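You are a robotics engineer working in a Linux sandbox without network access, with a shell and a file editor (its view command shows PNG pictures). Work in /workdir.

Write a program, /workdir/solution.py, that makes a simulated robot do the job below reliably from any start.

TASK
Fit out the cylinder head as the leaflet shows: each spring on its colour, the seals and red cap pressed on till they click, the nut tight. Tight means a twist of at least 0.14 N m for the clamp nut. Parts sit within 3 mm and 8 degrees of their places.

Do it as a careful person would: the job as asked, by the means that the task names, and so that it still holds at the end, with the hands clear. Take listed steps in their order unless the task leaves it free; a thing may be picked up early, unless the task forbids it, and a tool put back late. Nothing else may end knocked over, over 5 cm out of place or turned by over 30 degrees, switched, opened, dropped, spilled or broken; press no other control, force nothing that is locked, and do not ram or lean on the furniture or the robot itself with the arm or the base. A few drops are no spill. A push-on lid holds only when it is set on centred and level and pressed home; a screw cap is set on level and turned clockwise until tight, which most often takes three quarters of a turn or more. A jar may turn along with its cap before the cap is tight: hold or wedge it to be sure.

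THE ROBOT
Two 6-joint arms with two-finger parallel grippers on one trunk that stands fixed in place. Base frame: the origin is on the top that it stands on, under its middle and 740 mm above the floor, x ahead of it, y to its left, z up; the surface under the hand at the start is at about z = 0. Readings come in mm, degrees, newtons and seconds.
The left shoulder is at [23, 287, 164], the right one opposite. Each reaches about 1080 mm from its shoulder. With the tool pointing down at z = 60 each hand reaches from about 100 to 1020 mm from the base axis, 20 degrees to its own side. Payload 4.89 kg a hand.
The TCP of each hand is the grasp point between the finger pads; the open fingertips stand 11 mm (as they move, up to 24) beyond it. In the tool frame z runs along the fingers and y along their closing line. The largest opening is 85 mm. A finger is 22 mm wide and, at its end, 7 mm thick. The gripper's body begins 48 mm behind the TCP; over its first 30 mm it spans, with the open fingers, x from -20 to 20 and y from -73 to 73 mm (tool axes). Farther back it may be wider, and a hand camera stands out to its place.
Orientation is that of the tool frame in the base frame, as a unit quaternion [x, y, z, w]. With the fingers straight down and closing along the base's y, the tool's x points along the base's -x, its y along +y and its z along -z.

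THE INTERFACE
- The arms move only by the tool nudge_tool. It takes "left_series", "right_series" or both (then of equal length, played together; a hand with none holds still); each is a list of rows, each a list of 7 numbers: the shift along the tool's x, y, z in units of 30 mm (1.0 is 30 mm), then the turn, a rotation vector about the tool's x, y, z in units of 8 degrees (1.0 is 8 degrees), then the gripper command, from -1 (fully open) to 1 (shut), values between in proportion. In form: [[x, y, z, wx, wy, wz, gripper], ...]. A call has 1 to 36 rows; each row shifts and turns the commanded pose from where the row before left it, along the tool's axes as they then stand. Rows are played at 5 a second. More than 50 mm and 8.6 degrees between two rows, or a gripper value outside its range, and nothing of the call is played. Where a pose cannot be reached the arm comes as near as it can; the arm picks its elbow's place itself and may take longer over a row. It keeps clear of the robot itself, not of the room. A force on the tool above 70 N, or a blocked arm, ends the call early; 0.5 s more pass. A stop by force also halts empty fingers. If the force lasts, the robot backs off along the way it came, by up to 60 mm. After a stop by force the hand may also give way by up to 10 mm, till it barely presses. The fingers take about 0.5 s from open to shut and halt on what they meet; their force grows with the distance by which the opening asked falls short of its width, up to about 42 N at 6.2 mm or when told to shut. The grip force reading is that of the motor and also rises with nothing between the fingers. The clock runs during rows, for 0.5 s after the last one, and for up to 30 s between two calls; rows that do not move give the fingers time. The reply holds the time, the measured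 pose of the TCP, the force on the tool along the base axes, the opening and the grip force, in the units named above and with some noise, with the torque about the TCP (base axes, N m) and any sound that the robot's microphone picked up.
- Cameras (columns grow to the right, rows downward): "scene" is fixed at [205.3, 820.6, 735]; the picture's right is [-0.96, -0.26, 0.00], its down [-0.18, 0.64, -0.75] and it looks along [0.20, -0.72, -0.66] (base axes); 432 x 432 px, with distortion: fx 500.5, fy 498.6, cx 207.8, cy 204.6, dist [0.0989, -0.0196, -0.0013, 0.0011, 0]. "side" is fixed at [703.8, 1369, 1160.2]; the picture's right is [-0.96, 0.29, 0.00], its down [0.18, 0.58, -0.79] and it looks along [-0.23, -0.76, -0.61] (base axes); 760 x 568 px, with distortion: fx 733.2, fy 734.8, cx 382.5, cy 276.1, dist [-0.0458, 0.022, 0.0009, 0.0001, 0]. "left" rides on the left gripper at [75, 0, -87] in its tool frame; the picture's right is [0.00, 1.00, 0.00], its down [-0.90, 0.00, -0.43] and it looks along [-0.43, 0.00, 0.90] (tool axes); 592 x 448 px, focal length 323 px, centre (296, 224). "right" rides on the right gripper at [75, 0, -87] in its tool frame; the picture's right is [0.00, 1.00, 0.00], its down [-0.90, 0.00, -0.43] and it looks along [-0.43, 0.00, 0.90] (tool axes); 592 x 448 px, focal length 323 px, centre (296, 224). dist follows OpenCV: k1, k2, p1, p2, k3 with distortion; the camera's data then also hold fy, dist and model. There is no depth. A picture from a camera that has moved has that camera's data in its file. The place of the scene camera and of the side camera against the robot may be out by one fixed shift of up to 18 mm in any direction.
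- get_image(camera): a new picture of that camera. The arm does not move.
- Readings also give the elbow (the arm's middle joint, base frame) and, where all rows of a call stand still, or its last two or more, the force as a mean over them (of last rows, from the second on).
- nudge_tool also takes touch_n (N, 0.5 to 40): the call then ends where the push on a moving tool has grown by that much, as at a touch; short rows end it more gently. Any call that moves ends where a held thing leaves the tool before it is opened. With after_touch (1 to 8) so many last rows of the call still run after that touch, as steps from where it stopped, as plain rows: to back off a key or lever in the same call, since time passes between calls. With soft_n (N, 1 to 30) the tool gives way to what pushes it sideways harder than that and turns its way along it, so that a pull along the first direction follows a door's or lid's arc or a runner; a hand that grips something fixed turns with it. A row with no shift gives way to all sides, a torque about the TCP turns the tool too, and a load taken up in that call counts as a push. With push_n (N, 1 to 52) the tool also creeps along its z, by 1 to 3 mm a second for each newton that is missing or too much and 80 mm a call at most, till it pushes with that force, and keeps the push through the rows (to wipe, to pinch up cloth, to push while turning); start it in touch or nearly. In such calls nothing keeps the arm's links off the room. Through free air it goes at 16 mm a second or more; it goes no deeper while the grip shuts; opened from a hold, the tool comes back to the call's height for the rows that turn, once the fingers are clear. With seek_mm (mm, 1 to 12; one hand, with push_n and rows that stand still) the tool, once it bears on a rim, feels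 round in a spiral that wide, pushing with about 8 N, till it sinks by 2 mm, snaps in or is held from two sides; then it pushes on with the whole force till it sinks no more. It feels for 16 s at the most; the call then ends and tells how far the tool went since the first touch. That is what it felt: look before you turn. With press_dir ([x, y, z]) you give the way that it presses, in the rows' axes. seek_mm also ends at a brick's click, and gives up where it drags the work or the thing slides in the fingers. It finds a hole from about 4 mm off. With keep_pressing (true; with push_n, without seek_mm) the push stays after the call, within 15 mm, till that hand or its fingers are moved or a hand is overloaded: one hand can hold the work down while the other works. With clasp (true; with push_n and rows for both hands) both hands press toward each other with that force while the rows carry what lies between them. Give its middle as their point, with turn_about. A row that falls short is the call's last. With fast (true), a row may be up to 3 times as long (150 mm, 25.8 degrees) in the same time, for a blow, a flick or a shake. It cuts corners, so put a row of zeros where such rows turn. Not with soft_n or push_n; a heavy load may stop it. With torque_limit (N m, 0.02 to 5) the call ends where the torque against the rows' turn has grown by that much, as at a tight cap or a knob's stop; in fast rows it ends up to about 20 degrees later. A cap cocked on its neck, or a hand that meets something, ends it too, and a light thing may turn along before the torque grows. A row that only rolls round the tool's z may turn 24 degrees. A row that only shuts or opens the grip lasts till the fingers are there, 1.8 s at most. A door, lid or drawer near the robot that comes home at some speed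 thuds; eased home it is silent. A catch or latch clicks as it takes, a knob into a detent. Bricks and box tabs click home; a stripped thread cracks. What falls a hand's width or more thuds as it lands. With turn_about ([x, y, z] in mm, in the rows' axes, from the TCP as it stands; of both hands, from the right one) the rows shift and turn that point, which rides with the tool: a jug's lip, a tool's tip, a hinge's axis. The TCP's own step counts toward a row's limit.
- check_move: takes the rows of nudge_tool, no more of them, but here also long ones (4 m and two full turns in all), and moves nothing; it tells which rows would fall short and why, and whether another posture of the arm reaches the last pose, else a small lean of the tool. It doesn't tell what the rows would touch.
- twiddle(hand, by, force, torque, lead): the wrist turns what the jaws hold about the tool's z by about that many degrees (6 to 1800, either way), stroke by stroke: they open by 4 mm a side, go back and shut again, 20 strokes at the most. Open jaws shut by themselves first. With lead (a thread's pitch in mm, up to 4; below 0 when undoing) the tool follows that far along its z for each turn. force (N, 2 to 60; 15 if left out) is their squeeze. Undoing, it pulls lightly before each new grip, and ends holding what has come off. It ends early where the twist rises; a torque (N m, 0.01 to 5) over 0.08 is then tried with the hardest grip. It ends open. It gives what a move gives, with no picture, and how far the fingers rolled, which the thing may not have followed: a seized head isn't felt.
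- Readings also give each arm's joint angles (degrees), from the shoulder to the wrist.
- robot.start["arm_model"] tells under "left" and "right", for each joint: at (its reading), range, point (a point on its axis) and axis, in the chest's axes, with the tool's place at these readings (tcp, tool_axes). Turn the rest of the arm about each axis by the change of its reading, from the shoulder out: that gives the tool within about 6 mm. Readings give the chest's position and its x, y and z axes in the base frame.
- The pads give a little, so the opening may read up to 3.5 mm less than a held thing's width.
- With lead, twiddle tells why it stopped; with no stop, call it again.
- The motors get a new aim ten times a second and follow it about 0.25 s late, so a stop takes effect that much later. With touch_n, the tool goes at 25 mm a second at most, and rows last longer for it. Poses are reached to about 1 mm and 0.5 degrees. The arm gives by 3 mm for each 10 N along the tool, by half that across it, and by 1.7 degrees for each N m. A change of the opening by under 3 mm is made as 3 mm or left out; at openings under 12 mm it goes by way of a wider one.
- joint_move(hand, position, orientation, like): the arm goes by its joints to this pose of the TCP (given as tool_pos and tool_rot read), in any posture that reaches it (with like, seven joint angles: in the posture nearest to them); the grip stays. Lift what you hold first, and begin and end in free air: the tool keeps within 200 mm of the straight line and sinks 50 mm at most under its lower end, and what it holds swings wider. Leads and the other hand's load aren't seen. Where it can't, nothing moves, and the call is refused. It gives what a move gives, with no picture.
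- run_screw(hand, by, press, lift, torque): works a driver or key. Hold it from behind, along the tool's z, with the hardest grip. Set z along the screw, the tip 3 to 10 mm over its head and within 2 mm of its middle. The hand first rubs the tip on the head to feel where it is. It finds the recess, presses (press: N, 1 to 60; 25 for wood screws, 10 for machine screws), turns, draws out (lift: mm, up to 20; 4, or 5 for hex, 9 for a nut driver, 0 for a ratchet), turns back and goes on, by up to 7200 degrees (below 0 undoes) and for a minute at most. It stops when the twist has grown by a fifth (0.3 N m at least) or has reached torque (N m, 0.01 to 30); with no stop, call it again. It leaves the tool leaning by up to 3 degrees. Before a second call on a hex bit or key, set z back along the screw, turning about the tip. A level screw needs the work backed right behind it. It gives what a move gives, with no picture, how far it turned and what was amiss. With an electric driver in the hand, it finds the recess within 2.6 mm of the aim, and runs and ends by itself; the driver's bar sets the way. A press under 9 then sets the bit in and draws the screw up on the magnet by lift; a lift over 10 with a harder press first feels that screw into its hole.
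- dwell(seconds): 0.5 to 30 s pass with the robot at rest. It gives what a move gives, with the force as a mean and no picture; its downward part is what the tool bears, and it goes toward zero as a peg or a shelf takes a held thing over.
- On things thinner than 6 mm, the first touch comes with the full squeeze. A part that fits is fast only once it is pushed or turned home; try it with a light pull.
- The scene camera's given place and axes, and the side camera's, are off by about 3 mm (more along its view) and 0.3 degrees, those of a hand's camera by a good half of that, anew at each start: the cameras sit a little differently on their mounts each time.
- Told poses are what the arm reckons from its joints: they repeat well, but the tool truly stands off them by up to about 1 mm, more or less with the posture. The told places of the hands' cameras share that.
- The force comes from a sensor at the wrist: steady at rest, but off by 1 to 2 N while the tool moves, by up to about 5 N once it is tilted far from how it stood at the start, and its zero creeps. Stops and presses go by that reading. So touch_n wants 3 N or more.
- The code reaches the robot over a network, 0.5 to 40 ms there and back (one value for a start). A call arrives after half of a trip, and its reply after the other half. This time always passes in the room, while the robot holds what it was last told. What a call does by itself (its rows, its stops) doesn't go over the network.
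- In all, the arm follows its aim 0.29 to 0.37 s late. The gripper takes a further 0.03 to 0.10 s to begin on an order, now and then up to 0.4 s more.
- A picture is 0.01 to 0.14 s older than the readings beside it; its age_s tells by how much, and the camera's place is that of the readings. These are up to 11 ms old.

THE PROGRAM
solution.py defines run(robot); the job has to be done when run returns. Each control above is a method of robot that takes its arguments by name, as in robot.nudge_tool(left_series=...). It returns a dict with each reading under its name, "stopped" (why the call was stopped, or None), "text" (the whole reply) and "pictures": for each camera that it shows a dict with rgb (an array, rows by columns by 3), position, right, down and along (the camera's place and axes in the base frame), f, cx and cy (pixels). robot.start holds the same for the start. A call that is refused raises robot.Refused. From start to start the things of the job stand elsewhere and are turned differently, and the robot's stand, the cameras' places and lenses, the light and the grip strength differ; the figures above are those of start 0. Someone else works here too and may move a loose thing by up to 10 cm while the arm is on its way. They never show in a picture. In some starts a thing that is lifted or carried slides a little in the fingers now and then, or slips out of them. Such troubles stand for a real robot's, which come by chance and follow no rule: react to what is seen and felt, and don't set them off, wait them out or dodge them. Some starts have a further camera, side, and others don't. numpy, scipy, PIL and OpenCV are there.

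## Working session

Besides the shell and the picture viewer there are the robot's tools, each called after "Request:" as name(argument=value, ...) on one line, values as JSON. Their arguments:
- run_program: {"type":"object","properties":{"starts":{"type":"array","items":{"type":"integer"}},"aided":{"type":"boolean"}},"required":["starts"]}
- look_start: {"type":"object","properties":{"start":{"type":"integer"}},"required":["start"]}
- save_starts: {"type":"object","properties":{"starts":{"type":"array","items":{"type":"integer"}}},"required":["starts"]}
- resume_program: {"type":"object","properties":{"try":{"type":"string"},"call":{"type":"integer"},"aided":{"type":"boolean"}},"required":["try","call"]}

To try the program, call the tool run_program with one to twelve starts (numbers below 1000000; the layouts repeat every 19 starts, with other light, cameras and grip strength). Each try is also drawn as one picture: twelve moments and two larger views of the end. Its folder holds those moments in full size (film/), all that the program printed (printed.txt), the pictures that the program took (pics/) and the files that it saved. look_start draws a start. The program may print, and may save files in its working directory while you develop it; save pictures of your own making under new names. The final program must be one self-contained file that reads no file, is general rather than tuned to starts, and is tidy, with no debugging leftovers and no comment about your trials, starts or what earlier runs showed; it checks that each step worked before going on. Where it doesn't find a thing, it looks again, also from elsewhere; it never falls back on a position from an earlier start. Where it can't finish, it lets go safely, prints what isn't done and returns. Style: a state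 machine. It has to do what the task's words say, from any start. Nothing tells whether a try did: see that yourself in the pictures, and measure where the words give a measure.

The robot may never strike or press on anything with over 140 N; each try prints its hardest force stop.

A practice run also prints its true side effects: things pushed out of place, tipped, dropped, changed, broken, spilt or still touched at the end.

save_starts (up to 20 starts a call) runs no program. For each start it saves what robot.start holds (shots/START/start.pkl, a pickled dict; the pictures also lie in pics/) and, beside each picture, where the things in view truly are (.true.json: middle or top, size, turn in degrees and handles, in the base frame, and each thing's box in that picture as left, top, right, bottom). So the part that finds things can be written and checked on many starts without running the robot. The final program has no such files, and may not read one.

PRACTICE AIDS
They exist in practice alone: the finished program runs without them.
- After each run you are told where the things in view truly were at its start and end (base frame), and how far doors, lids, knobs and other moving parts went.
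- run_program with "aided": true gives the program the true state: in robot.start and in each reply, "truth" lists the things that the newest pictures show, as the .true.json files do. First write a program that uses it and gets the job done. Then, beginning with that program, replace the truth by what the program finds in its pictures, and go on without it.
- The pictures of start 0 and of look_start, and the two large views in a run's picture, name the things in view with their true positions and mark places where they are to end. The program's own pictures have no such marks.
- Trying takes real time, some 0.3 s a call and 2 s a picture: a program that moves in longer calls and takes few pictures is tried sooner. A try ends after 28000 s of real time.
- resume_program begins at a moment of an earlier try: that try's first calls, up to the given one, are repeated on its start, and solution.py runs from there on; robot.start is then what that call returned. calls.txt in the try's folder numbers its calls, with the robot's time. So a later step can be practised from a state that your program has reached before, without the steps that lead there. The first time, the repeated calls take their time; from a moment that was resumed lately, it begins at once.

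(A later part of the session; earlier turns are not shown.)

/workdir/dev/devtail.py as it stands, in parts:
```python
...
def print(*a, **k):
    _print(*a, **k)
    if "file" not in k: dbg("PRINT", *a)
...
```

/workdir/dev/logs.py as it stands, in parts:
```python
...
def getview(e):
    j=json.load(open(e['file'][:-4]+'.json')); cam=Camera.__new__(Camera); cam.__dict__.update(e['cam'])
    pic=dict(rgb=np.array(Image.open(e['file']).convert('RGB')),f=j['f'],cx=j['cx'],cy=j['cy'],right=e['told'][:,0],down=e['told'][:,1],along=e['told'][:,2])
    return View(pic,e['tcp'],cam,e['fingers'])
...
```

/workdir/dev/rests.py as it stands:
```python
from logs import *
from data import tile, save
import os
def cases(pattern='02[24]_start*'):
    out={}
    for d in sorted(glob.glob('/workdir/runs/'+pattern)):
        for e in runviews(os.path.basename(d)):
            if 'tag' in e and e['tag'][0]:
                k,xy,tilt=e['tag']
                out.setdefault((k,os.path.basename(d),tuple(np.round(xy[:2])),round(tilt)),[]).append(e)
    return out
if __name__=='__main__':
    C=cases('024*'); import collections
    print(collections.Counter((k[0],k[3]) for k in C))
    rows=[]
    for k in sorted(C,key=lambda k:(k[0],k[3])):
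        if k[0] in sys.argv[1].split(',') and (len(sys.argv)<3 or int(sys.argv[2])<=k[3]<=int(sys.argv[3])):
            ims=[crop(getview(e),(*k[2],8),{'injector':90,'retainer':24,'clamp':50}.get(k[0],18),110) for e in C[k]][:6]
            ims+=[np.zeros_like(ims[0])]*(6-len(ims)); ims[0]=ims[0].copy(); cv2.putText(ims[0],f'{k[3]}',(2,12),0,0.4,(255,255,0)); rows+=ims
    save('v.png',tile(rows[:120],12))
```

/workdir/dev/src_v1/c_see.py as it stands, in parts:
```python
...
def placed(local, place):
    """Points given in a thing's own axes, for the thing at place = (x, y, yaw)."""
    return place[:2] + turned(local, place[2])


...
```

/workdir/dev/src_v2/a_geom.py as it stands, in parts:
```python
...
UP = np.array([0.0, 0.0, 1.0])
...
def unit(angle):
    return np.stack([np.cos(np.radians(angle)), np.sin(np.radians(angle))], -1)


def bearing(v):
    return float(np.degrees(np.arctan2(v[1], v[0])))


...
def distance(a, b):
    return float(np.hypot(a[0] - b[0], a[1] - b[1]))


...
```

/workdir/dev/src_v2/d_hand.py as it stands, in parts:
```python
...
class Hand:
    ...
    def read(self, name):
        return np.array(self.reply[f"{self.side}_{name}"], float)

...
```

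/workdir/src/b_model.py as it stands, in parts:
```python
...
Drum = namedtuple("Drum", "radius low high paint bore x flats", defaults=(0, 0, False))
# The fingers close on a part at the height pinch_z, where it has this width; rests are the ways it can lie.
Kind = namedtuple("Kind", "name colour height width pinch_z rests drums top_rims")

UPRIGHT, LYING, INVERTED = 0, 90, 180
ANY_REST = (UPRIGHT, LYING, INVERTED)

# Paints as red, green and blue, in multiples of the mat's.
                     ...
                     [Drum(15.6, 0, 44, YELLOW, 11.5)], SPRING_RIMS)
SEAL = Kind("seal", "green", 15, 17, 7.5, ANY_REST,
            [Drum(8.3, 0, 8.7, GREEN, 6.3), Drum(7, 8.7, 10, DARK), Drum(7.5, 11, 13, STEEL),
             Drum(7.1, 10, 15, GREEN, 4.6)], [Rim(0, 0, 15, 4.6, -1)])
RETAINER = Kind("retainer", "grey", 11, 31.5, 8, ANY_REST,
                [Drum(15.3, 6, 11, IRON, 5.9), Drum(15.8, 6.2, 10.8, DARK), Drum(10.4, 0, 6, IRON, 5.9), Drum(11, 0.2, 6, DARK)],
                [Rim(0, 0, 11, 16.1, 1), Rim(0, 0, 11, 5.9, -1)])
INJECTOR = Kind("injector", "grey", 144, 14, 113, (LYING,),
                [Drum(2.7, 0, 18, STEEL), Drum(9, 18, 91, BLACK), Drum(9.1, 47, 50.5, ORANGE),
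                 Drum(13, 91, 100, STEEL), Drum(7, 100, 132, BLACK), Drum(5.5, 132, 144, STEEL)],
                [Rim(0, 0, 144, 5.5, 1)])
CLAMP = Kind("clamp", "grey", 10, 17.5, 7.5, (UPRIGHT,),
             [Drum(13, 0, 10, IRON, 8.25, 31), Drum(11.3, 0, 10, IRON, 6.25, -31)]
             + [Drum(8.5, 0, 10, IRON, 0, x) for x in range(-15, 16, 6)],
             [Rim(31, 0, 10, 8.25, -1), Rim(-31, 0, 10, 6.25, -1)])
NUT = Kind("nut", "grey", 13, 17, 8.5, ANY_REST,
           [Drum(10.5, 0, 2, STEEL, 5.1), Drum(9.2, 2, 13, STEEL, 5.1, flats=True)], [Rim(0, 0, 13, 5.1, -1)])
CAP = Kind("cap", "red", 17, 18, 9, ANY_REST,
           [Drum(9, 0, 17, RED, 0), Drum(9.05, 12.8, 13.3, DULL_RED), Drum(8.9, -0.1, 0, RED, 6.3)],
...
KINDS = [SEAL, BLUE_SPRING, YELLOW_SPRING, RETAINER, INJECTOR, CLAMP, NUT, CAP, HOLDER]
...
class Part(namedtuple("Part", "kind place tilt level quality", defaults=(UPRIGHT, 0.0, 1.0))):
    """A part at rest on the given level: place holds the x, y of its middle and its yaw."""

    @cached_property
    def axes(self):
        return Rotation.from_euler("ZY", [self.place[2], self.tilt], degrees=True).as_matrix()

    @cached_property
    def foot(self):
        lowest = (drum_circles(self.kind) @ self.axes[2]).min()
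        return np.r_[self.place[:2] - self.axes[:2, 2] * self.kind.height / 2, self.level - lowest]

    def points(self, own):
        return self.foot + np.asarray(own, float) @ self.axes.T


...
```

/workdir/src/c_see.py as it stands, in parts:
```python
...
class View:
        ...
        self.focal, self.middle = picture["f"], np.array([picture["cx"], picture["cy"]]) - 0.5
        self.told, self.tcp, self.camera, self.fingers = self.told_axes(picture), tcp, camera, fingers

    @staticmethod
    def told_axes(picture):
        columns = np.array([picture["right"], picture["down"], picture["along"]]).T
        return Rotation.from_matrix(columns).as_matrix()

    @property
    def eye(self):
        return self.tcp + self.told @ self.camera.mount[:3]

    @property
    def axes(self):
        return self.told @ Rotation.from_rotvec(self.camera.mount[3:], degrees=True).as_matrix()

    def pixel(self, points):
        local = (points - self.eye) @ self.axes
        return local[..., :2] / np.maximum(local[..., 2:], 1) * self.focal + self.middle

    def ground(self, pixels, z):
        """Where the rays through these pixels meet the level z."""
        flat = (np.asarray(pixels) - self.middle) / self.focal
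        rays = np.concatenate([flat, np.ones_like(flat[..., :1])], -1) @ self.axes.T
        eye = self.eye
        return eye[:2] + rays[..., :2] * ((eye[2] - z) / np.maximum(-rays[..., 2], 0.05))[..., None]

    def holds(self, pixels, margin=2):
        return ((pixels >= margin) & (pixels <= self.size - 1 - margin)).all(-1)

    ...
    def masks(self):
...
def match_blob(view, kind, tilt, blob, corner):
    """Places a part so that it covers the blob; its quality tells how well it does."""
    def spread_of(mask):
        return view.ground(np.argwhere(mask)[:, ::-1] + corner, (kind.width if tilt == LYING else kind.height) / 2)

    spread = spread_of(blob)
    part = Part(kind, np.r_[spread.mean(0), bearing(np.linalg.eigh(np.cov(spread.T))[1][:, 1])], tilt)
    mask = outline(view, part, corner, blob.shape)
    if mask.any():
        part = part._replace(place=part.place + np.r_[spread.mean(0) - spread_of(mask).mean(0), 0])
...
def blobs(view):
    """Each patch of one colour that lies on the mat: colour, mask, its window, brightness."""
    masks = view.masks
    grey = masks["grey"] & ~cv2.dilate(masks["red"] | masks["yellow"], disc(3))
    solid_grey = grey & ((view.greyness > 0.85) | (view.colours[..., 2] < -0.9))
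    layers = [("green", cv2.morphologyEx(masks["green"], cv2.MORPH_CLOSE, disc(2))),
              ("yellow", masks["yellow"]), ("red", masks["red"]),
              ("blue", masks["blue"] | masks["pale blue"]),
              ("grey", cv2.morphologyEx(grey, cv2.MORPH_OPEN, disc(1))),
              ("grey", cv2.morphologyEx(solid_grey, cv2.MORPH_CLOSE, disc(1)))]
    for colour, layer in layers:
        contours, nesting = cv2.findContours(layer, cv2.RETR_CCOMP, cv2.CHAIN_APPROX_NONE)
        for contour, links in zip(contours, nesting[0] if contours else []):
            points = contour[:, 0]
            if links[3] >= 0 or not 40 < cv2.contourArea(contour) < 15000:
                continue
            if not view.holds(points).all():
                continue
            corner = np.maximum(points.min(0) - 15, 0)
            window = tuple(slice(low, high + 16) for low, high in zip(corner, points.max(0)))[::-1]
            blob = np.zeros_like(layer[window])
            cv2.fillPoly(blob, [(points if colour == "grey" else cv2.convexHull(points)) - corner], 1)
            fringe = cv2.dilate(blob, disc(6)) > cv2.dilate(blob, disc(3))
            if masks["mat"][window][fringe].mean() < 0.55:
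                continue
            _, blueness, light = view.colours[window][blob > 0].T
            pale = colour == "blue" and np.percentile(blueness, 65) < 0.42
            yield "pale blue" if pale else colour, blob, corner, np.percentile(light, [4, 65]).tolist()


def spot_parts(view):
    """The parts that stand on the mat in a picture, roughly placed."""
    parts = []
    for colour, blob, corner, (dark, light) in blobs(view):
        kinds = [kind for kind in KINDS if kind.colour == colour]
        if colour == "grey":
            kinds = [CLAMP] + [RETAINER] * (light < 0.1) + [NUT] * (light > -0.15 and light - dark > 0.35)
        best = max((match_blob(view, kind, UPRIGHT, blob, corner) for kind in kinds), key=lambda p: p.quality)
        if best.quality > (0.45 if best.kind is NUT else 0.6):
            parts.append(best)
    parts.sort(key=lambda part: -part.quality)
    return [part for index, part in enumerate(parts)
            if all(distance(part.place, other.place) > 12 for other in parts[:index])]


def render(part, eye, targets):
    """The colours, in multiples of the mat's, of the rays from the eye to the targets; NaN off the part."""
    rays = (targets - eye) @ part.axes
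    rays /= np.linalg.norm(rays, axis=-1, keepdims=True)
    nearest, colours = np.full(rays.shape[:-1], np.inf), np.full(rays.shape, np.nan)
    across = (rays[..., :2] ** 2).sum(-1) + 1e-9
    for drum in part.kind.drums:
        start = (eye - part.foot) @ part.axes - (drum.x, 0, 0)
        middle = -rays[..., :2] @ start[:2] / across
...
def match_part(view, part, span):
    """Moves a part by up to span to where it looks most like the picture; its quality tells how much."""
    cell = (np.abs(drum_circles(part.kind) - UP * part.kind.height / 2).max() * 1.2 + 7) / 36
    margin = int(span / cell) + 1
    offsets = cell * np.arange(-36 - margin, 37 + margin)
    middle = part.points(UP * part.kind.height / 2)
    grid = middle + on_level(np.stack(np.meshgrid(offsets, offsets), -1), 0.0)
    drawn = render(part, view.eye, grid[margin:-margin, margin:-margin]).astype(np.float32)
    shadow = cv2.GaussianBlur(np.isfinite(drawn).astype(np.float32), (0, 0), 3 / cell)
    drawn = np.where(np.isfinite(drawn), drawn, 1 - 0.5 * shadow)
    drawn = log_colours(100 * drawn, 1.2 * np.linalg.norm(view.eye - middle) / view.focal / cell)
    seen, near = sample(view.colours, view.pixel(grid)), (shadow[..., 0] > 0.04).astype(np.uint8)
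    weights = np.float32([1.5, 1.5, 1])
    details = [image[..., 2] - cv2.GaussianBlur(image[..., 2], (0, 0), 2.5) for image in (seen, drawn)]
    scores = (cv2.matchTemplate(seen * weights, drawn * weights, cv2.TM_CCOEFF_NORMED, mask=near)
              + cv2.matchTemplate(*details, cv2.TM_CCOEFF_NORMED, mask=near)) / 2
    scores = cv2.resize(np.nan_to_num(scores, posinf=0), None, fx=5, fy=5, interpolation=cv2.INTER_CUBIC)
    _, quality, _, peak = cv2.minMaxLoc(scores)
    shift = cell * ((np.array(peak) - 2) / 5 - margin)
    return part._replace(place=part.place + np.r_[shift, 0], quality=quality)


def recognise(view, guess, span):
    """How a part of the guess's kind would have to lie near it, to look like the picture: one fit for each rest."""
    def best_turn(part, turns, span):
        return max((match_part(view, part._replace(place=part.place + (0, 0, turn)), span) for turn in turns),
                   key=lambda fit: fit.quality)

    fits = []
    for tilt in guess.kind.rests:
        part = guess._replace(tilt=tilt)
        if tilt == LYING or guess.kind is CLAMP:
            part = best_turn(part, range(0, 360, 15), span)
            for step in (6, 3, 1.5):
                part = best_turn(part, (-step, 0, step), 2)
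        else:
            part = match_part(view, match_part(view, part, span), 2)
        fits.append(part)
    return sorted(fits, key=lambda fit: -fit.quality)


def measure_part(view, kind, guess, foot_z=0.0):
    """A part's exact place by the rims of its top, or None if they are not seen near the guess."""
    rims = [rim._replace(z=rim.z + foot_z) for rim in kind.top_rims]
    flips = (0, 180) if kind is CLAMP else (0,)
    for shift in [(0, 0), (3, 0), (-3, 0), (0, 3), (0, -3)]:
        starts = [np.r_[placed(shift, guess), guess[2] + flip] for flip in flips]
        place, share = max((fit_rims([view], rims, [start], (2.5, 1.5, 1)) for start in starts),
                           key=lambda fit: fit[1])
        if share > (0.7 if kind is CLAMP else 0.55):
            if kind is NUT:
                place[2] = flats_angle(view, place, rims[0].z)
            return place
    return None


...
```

View /workdir/dev/v.png

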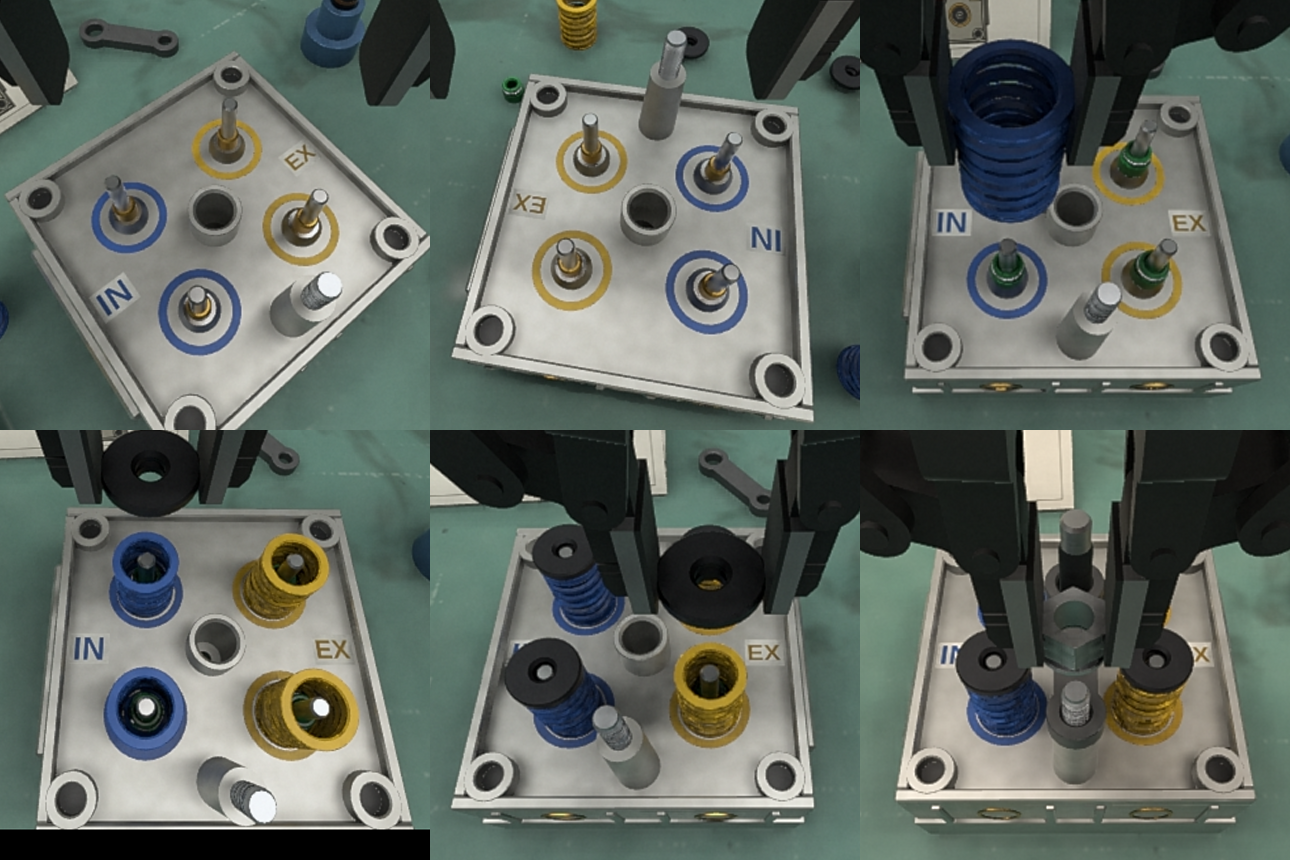

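```bash
cd /workdir; grep -h " head \[" runs/023_*/dbg.txt runs/019_*/dbg.txt | awk '{print $NF}' | sort -n | head -5 | tr '\n' ' '; grep -h "injector top" runs/023_*/dbg.txt | head; python - <<'E'
p='src/b_model.py'; s=open(p).read()
s=s.replace('''UPRIGHT, LYING, INVERTED = 0, 90, 180
ANY_REST = (UPRIGHT, LYING, INVERTED)
''','''UPRIGHT, LYING, INVERTED = 0, 90, 180
''')
s=s.replace('"green", 15, 17, 7.5, ANY_REST','"green", 15, 17, 7.5, (UPRIGHT, LYING + 4, INVERTED)')
s=s.replace('31.5, 8, ANY_REST','31.5, 8, (UPRIGHT, LYING, INVERTED)')
s=s.replace('113, (LYING,)','113, (LYING - 3,)')
s=s.replace('17, 8.5, ANY_REST','17, 8.5, (UPRIGHT, LYING + 8, INVERTED)')
s=s.replace('18, 9, ANY_REST','18, 9, (UPRIGHT, LYING, INVERTED)')
s=s.replace("rests are the ways it can lie.","rests are its stable tilts.")
s=s.replace('''    @cached_property
    def axes(self):
        return Rotation.from_euler("ZY", [self.place[2], self.tilt]''','''    @property
    def lying(self):
        return self.tilt not in (UPRIGHT, INVERTED)

    @cached_property
    def axes(self):
        return Rotation.from_euler("ZY", [self.place[2], self.tilt]''')
open(p,'w').write(s)

p='src/c_see.py'; s=open(p).read()
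s=s.replace('''    def spread_of(mask):
        return view.ground(np.argwhere(mask)[:, ::-1] + corner, (kind.width if tilt == LYING else kind.height) / 2)

    spread = spread_of(blob)
    part = Part(kind, np.r_[spread.mean(0), bearing(np.linalg.eigh(np.cov(spread.T))[1][:, 1])], tilt)
''','''    def spread_of(mask):
        return view.ground(np.argwhere(mask)[:, ::-1] + corner, middle_z)

    middle_z = Part(kind, np.zeros(3), tilt).middle[2]
    spread = spread_of(blob)
    part = Part(kind, np.r_[spread.mean(0), bearing(np.linalg.eigh(np.cov(spread.T))[1][:, 1])], tilt)
''')
s=s.replace("    middle = part.points(UP * part.kind.height / 2)\n    grid = middle +","    grid = part.middle +").replace("view.eye - middle) / view.focal","view.eye - part.middle) / view.focal")
a=s.index('def recognise'); b=s.index('def measure_part')
s=s[:a]+'''def recognise(view, guess, span):
    """Finds how a part rests near the guess: the tilt and place in which it looks most like the picture."""
    def best_turn(part, turns, span):
        return max((match_part(view, part._replace(place=part.place + (0, 0, turn)), span) for turn in turns),
                   key=lambda fit: fit.quality + 0.007 * guess.lying * unit(fit.place[2] - guess.place[2])[0])

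    def fit(part):
        if part.lying or part.kind is CLAMP:
            part = best_turn(part, range(0, 360, 15), span)
            for step in (6, 3, 1.5):
                part = best_turn(part, (-step, 0, step), 2)
            return part
        return match_part(view, match_part(view, part, span), 2)

    return max((fit(guess._replace(tilt=tilt)) for tilt in guess.kind.rests), key=lambda part: part.quality)


'''+s[b:]
a=s.index('def spot_parts'); b=s.index('def render')
spot='''def spot_parts(view, missing=None):
    """The parts on the mat in a picture, roughly placed. Each doubtful patch is tried for a missing kind."""
    parts = []
    for colour, blob, corner, (dark, light), clear in blobs(view):
        kinds = [kind for kind in KINDS if kind.colour == colour]
        if colour == "grey":
            kinds = [CLAMP] + [RETAINER, INJECTOR] * (light < 0.1) + [NUT] * (light > -0.15 and light - dark > 0.35)
        best = max((match_blob(view, kind, tilt, blob, corner) for kind in kinds for tilt in kind.rests[:2]),
                   key=lambda part: part.quality - 0.1 * part.lying)
        if clear > 0.55 and best.quality > (0.45 if best.kind is NUT else 0.6):
            parts.append(best)
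        elif missing and missing.colour == colour:
            rough = match_blob(view, missing, missing.rests[0], blob, corner)
            if rough.quality > 0.15:
                found = recognise(view, rough, 10 + missing.height / 5)
                parts += [found._replace(quality=found.quality - 0.2)] * (found.quality > 0.55)
    parts.sort(key=lambda part: -part.quality)
    return [part for index, part in enumerate(parts)
            if all(distance(part.place, other.place) > 12 for other in parts[:index])]


'''
s=s[:a]+s[b:]
s=s.replace('def measure_part',spot+'def measure_part')
s=s.replace('''            if masks["mat"][window][fringe].mean() < 0.55:
                continue
''','''            clear = masks["mat"][window][fringe].mean()
            if clear < 0.2:
                continue
''')
s=s.replace("np.percentile(light, [4, 65]).tolist()","np.percentile(light, [4, 65]).tolist(), clear")
s=s.replace('"""Each patch of one colour that lies on the mat: colour, mask, its window, brightness."""','"""Each patch of one colour on the mat: colour, mask, its window, brightness, share of mat around it."""')
open(p,'w').write(s)
p='src/b_model.py'; s=open(p).read()
s=s.replace('''    def points(self, own):''','''    @property
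    def middle(self):
        return self.points(UP * self.kind.height / 2)

    def points(self, own):''')
open(p,'w').write(s)
E
cd dev; cat > rec2.py <<'E'
from rests import *
import time
C=cases('024*'); K={k.name:k for k in KINDS}
for k in sorted(C,key=lambda k:(k[0],k[3])):
    out=[]; t=time.time()
    for e in C[k][:2]:
        v=getview(e)
        if not v.holds(v.pixel(np.r_[k[2],8]),20): out.append('out'); continue
        for miss in (None,K[k[0]]):
            P=spot_parts(v,miss); n=[p for p in P if distance(p.place,k[2])<15]
            if n: break
        out.append((('!' if miss else '')+f"{n[0].kind.name if n[0].kind.name!=k[0] else ''}{n[0].tilt} q{n[0].quality:.2f} d{distance(n[0].place,k[2]):.0f}") if n else 'MISS')
    print(k[0],k[1][2:].replace('_start','.'),k[3],' | '.join(out),end=' ;  ' if 1 else '\n')
E
python rec2.py
```

```text
0.41 0.42 0.42 0.43 0.43 656 injector top [-0.23  0.22  0.  ]
757 injector top [-0.48  0.62  0.  ]
645 injector top [-0.28 -0.34  0.  ]
746 injector top [-0.27 -0.25  0.  ]
718 injector top [ 0.25 -0.02  0.  ]
834 injector top [0.08 0.35 0.  ]
blue spring 4.0 90 90 q0.95 d1 | 90 q0.97 d1 ;  blue spring 4.12 90 90 q0.93 d1 | 90 q0.94 d1 ;  blue spring 4.6 90 90 q0.95 d1 | 90 q0.95 d1 ;  cap 4.8 88 0 q0.91 d1 | 0 q0.84 d1 ;  cap 4.12 89 0 q0.82 d3 | 0 q0.86 d1 ;  cap 4.3 89 0 q0.88 d1 | 0 q0.87 d1 ;  cap 4.0 90 0 q0.84 d1 | 0 q0.84 d1 ;  cap 4.4 90 0 q0.88 d1 | 0 q0.85 d1 ;  clamp 4.0 0 0 q0.82 d3 | 0 q0.83 d3 ;  clamp 4.12 0 0 q0.91 d1 | 0 q0.92 d2 ;  clamp 4.4 0 0 q0.85 d0 | 0 q0.88 d1 ;  clamp 4.6 0 0 q0.91 d1 | 0 q0.92 d2 ;  injector 4.0 87 !87 q0.58 d2 | !87 q0.57 d2 ;  injector 4.12 87 87 q0.69 d7 | !87 q0.60 d3 ;  injector 4.4 87 87 q0.70 d4 | !87 q0.57 d2 ;  injector 4.6 87 !87 q0.61 d1 | !87 q0.60 d2 ;  nut 4.6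 0 0 q0.93 d1 | 0 q0.88 d0 ;  nut 4.4 93 98 q0.59 d1 | 0 q0.46 d3 ;  nut 4.3 98 98 q0.54 d1 | 98 q0.52 d2 ;  nut 4.8 98 98 q0.51 d2 | !98 q0.69 d1 ;  nut 4.0 100 !98 q0.71 d1 | !98 q0.58 d1 ;  nut 4.12 100 !98 q0.69 d1 | 98 q0.48 d3 ;  nut 4.13 180 0 q0.96 d1 | 0 q0.89 d2 ;  retainer 4.0 0 0 q0.79 d0 | 0 q0.88 d0 ;  retainer 4.0 180 0 q0.80 d0 | 0 q0.82 d2 ;  retainer 4.12 180 0 q0.78 d1 | 0 q0.86 d2 ;  retainer 4.6 180 0 q0.79 d0 | 0 q0.84 d2 ;  seal 4.0 0 0 q0.88 d1 | 0 q0.96 d0 ;  seal 4.13 0 0 q0.83 d0 | 0 q0.95 d1 ;  seal 4.3 0 0 q0.89 d2 | 0 q0.94 d1 ;  seal 4.6 0 0 q0.82 d1 | 0 q0.93 d1 ;  seal 4.8 0 0 q0.91 d1 | 0 q0.94 d1 ;  seal 4.10 90 0 q0.88 d2 | 0 q0.86 d2 ;  seal 4.10 90 0 q0.90 d1 | 0 q0.87 d1 ;  seal 4.12 90 0 q0.87 d2 | 0 q0.86 d1 ;  seal 4.12 90 0 q0.83 d2 | 0 q0.84 d2 ;  seal 4.13 90 0 q0.88 d2 | 0 q0.85 d1 ;  seal 4.3 90 0 q0.86 d3 | 0 q0.86 d2 ;  seal 4.4 90 0 q0.91 d3 | 0 q0.86 d2 ;  seal 4.4 90 0 q0.85 d1 | 0 q0.89 d1 ;  seal 4.6 90 0 q0.91 d1 | 0 q0.86 d0 ;  seal 4.8 90 0 q0.86 d1 | 0 q0.85 d1 ;  seal 4.8 90 0 q0.82 d1 | 0 q0.85 d1 ;  seal 4.0 102 out | 0 q0.83 d0 ;  seal 4.13 102 0 q0.87 d1 | 0 q0.83 d1 ;  seal 4.4 102 0 q0.85 d2 | 0 q0.85 d1 ;  seal 4.6 102 0 q0.89 d1 | 0 q0.88 d1 ;  seal 4.0 180 0 q0.75 d1 | 0 q0.95 d1 ;  seal 4.10 180 0 q0.84 d2 | 0 q0.90 d3 ;  yellow spring 4.0 90 90 q0.94 d1 | 90 q0.96 d1 ;  yellow spring 4.12 90 90 q0.90 d1 | 90 q0.95 d1 ;  yellow spring 4.6 90 90 q0.97 d1 | 90 q0.98 d1 ;  
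```

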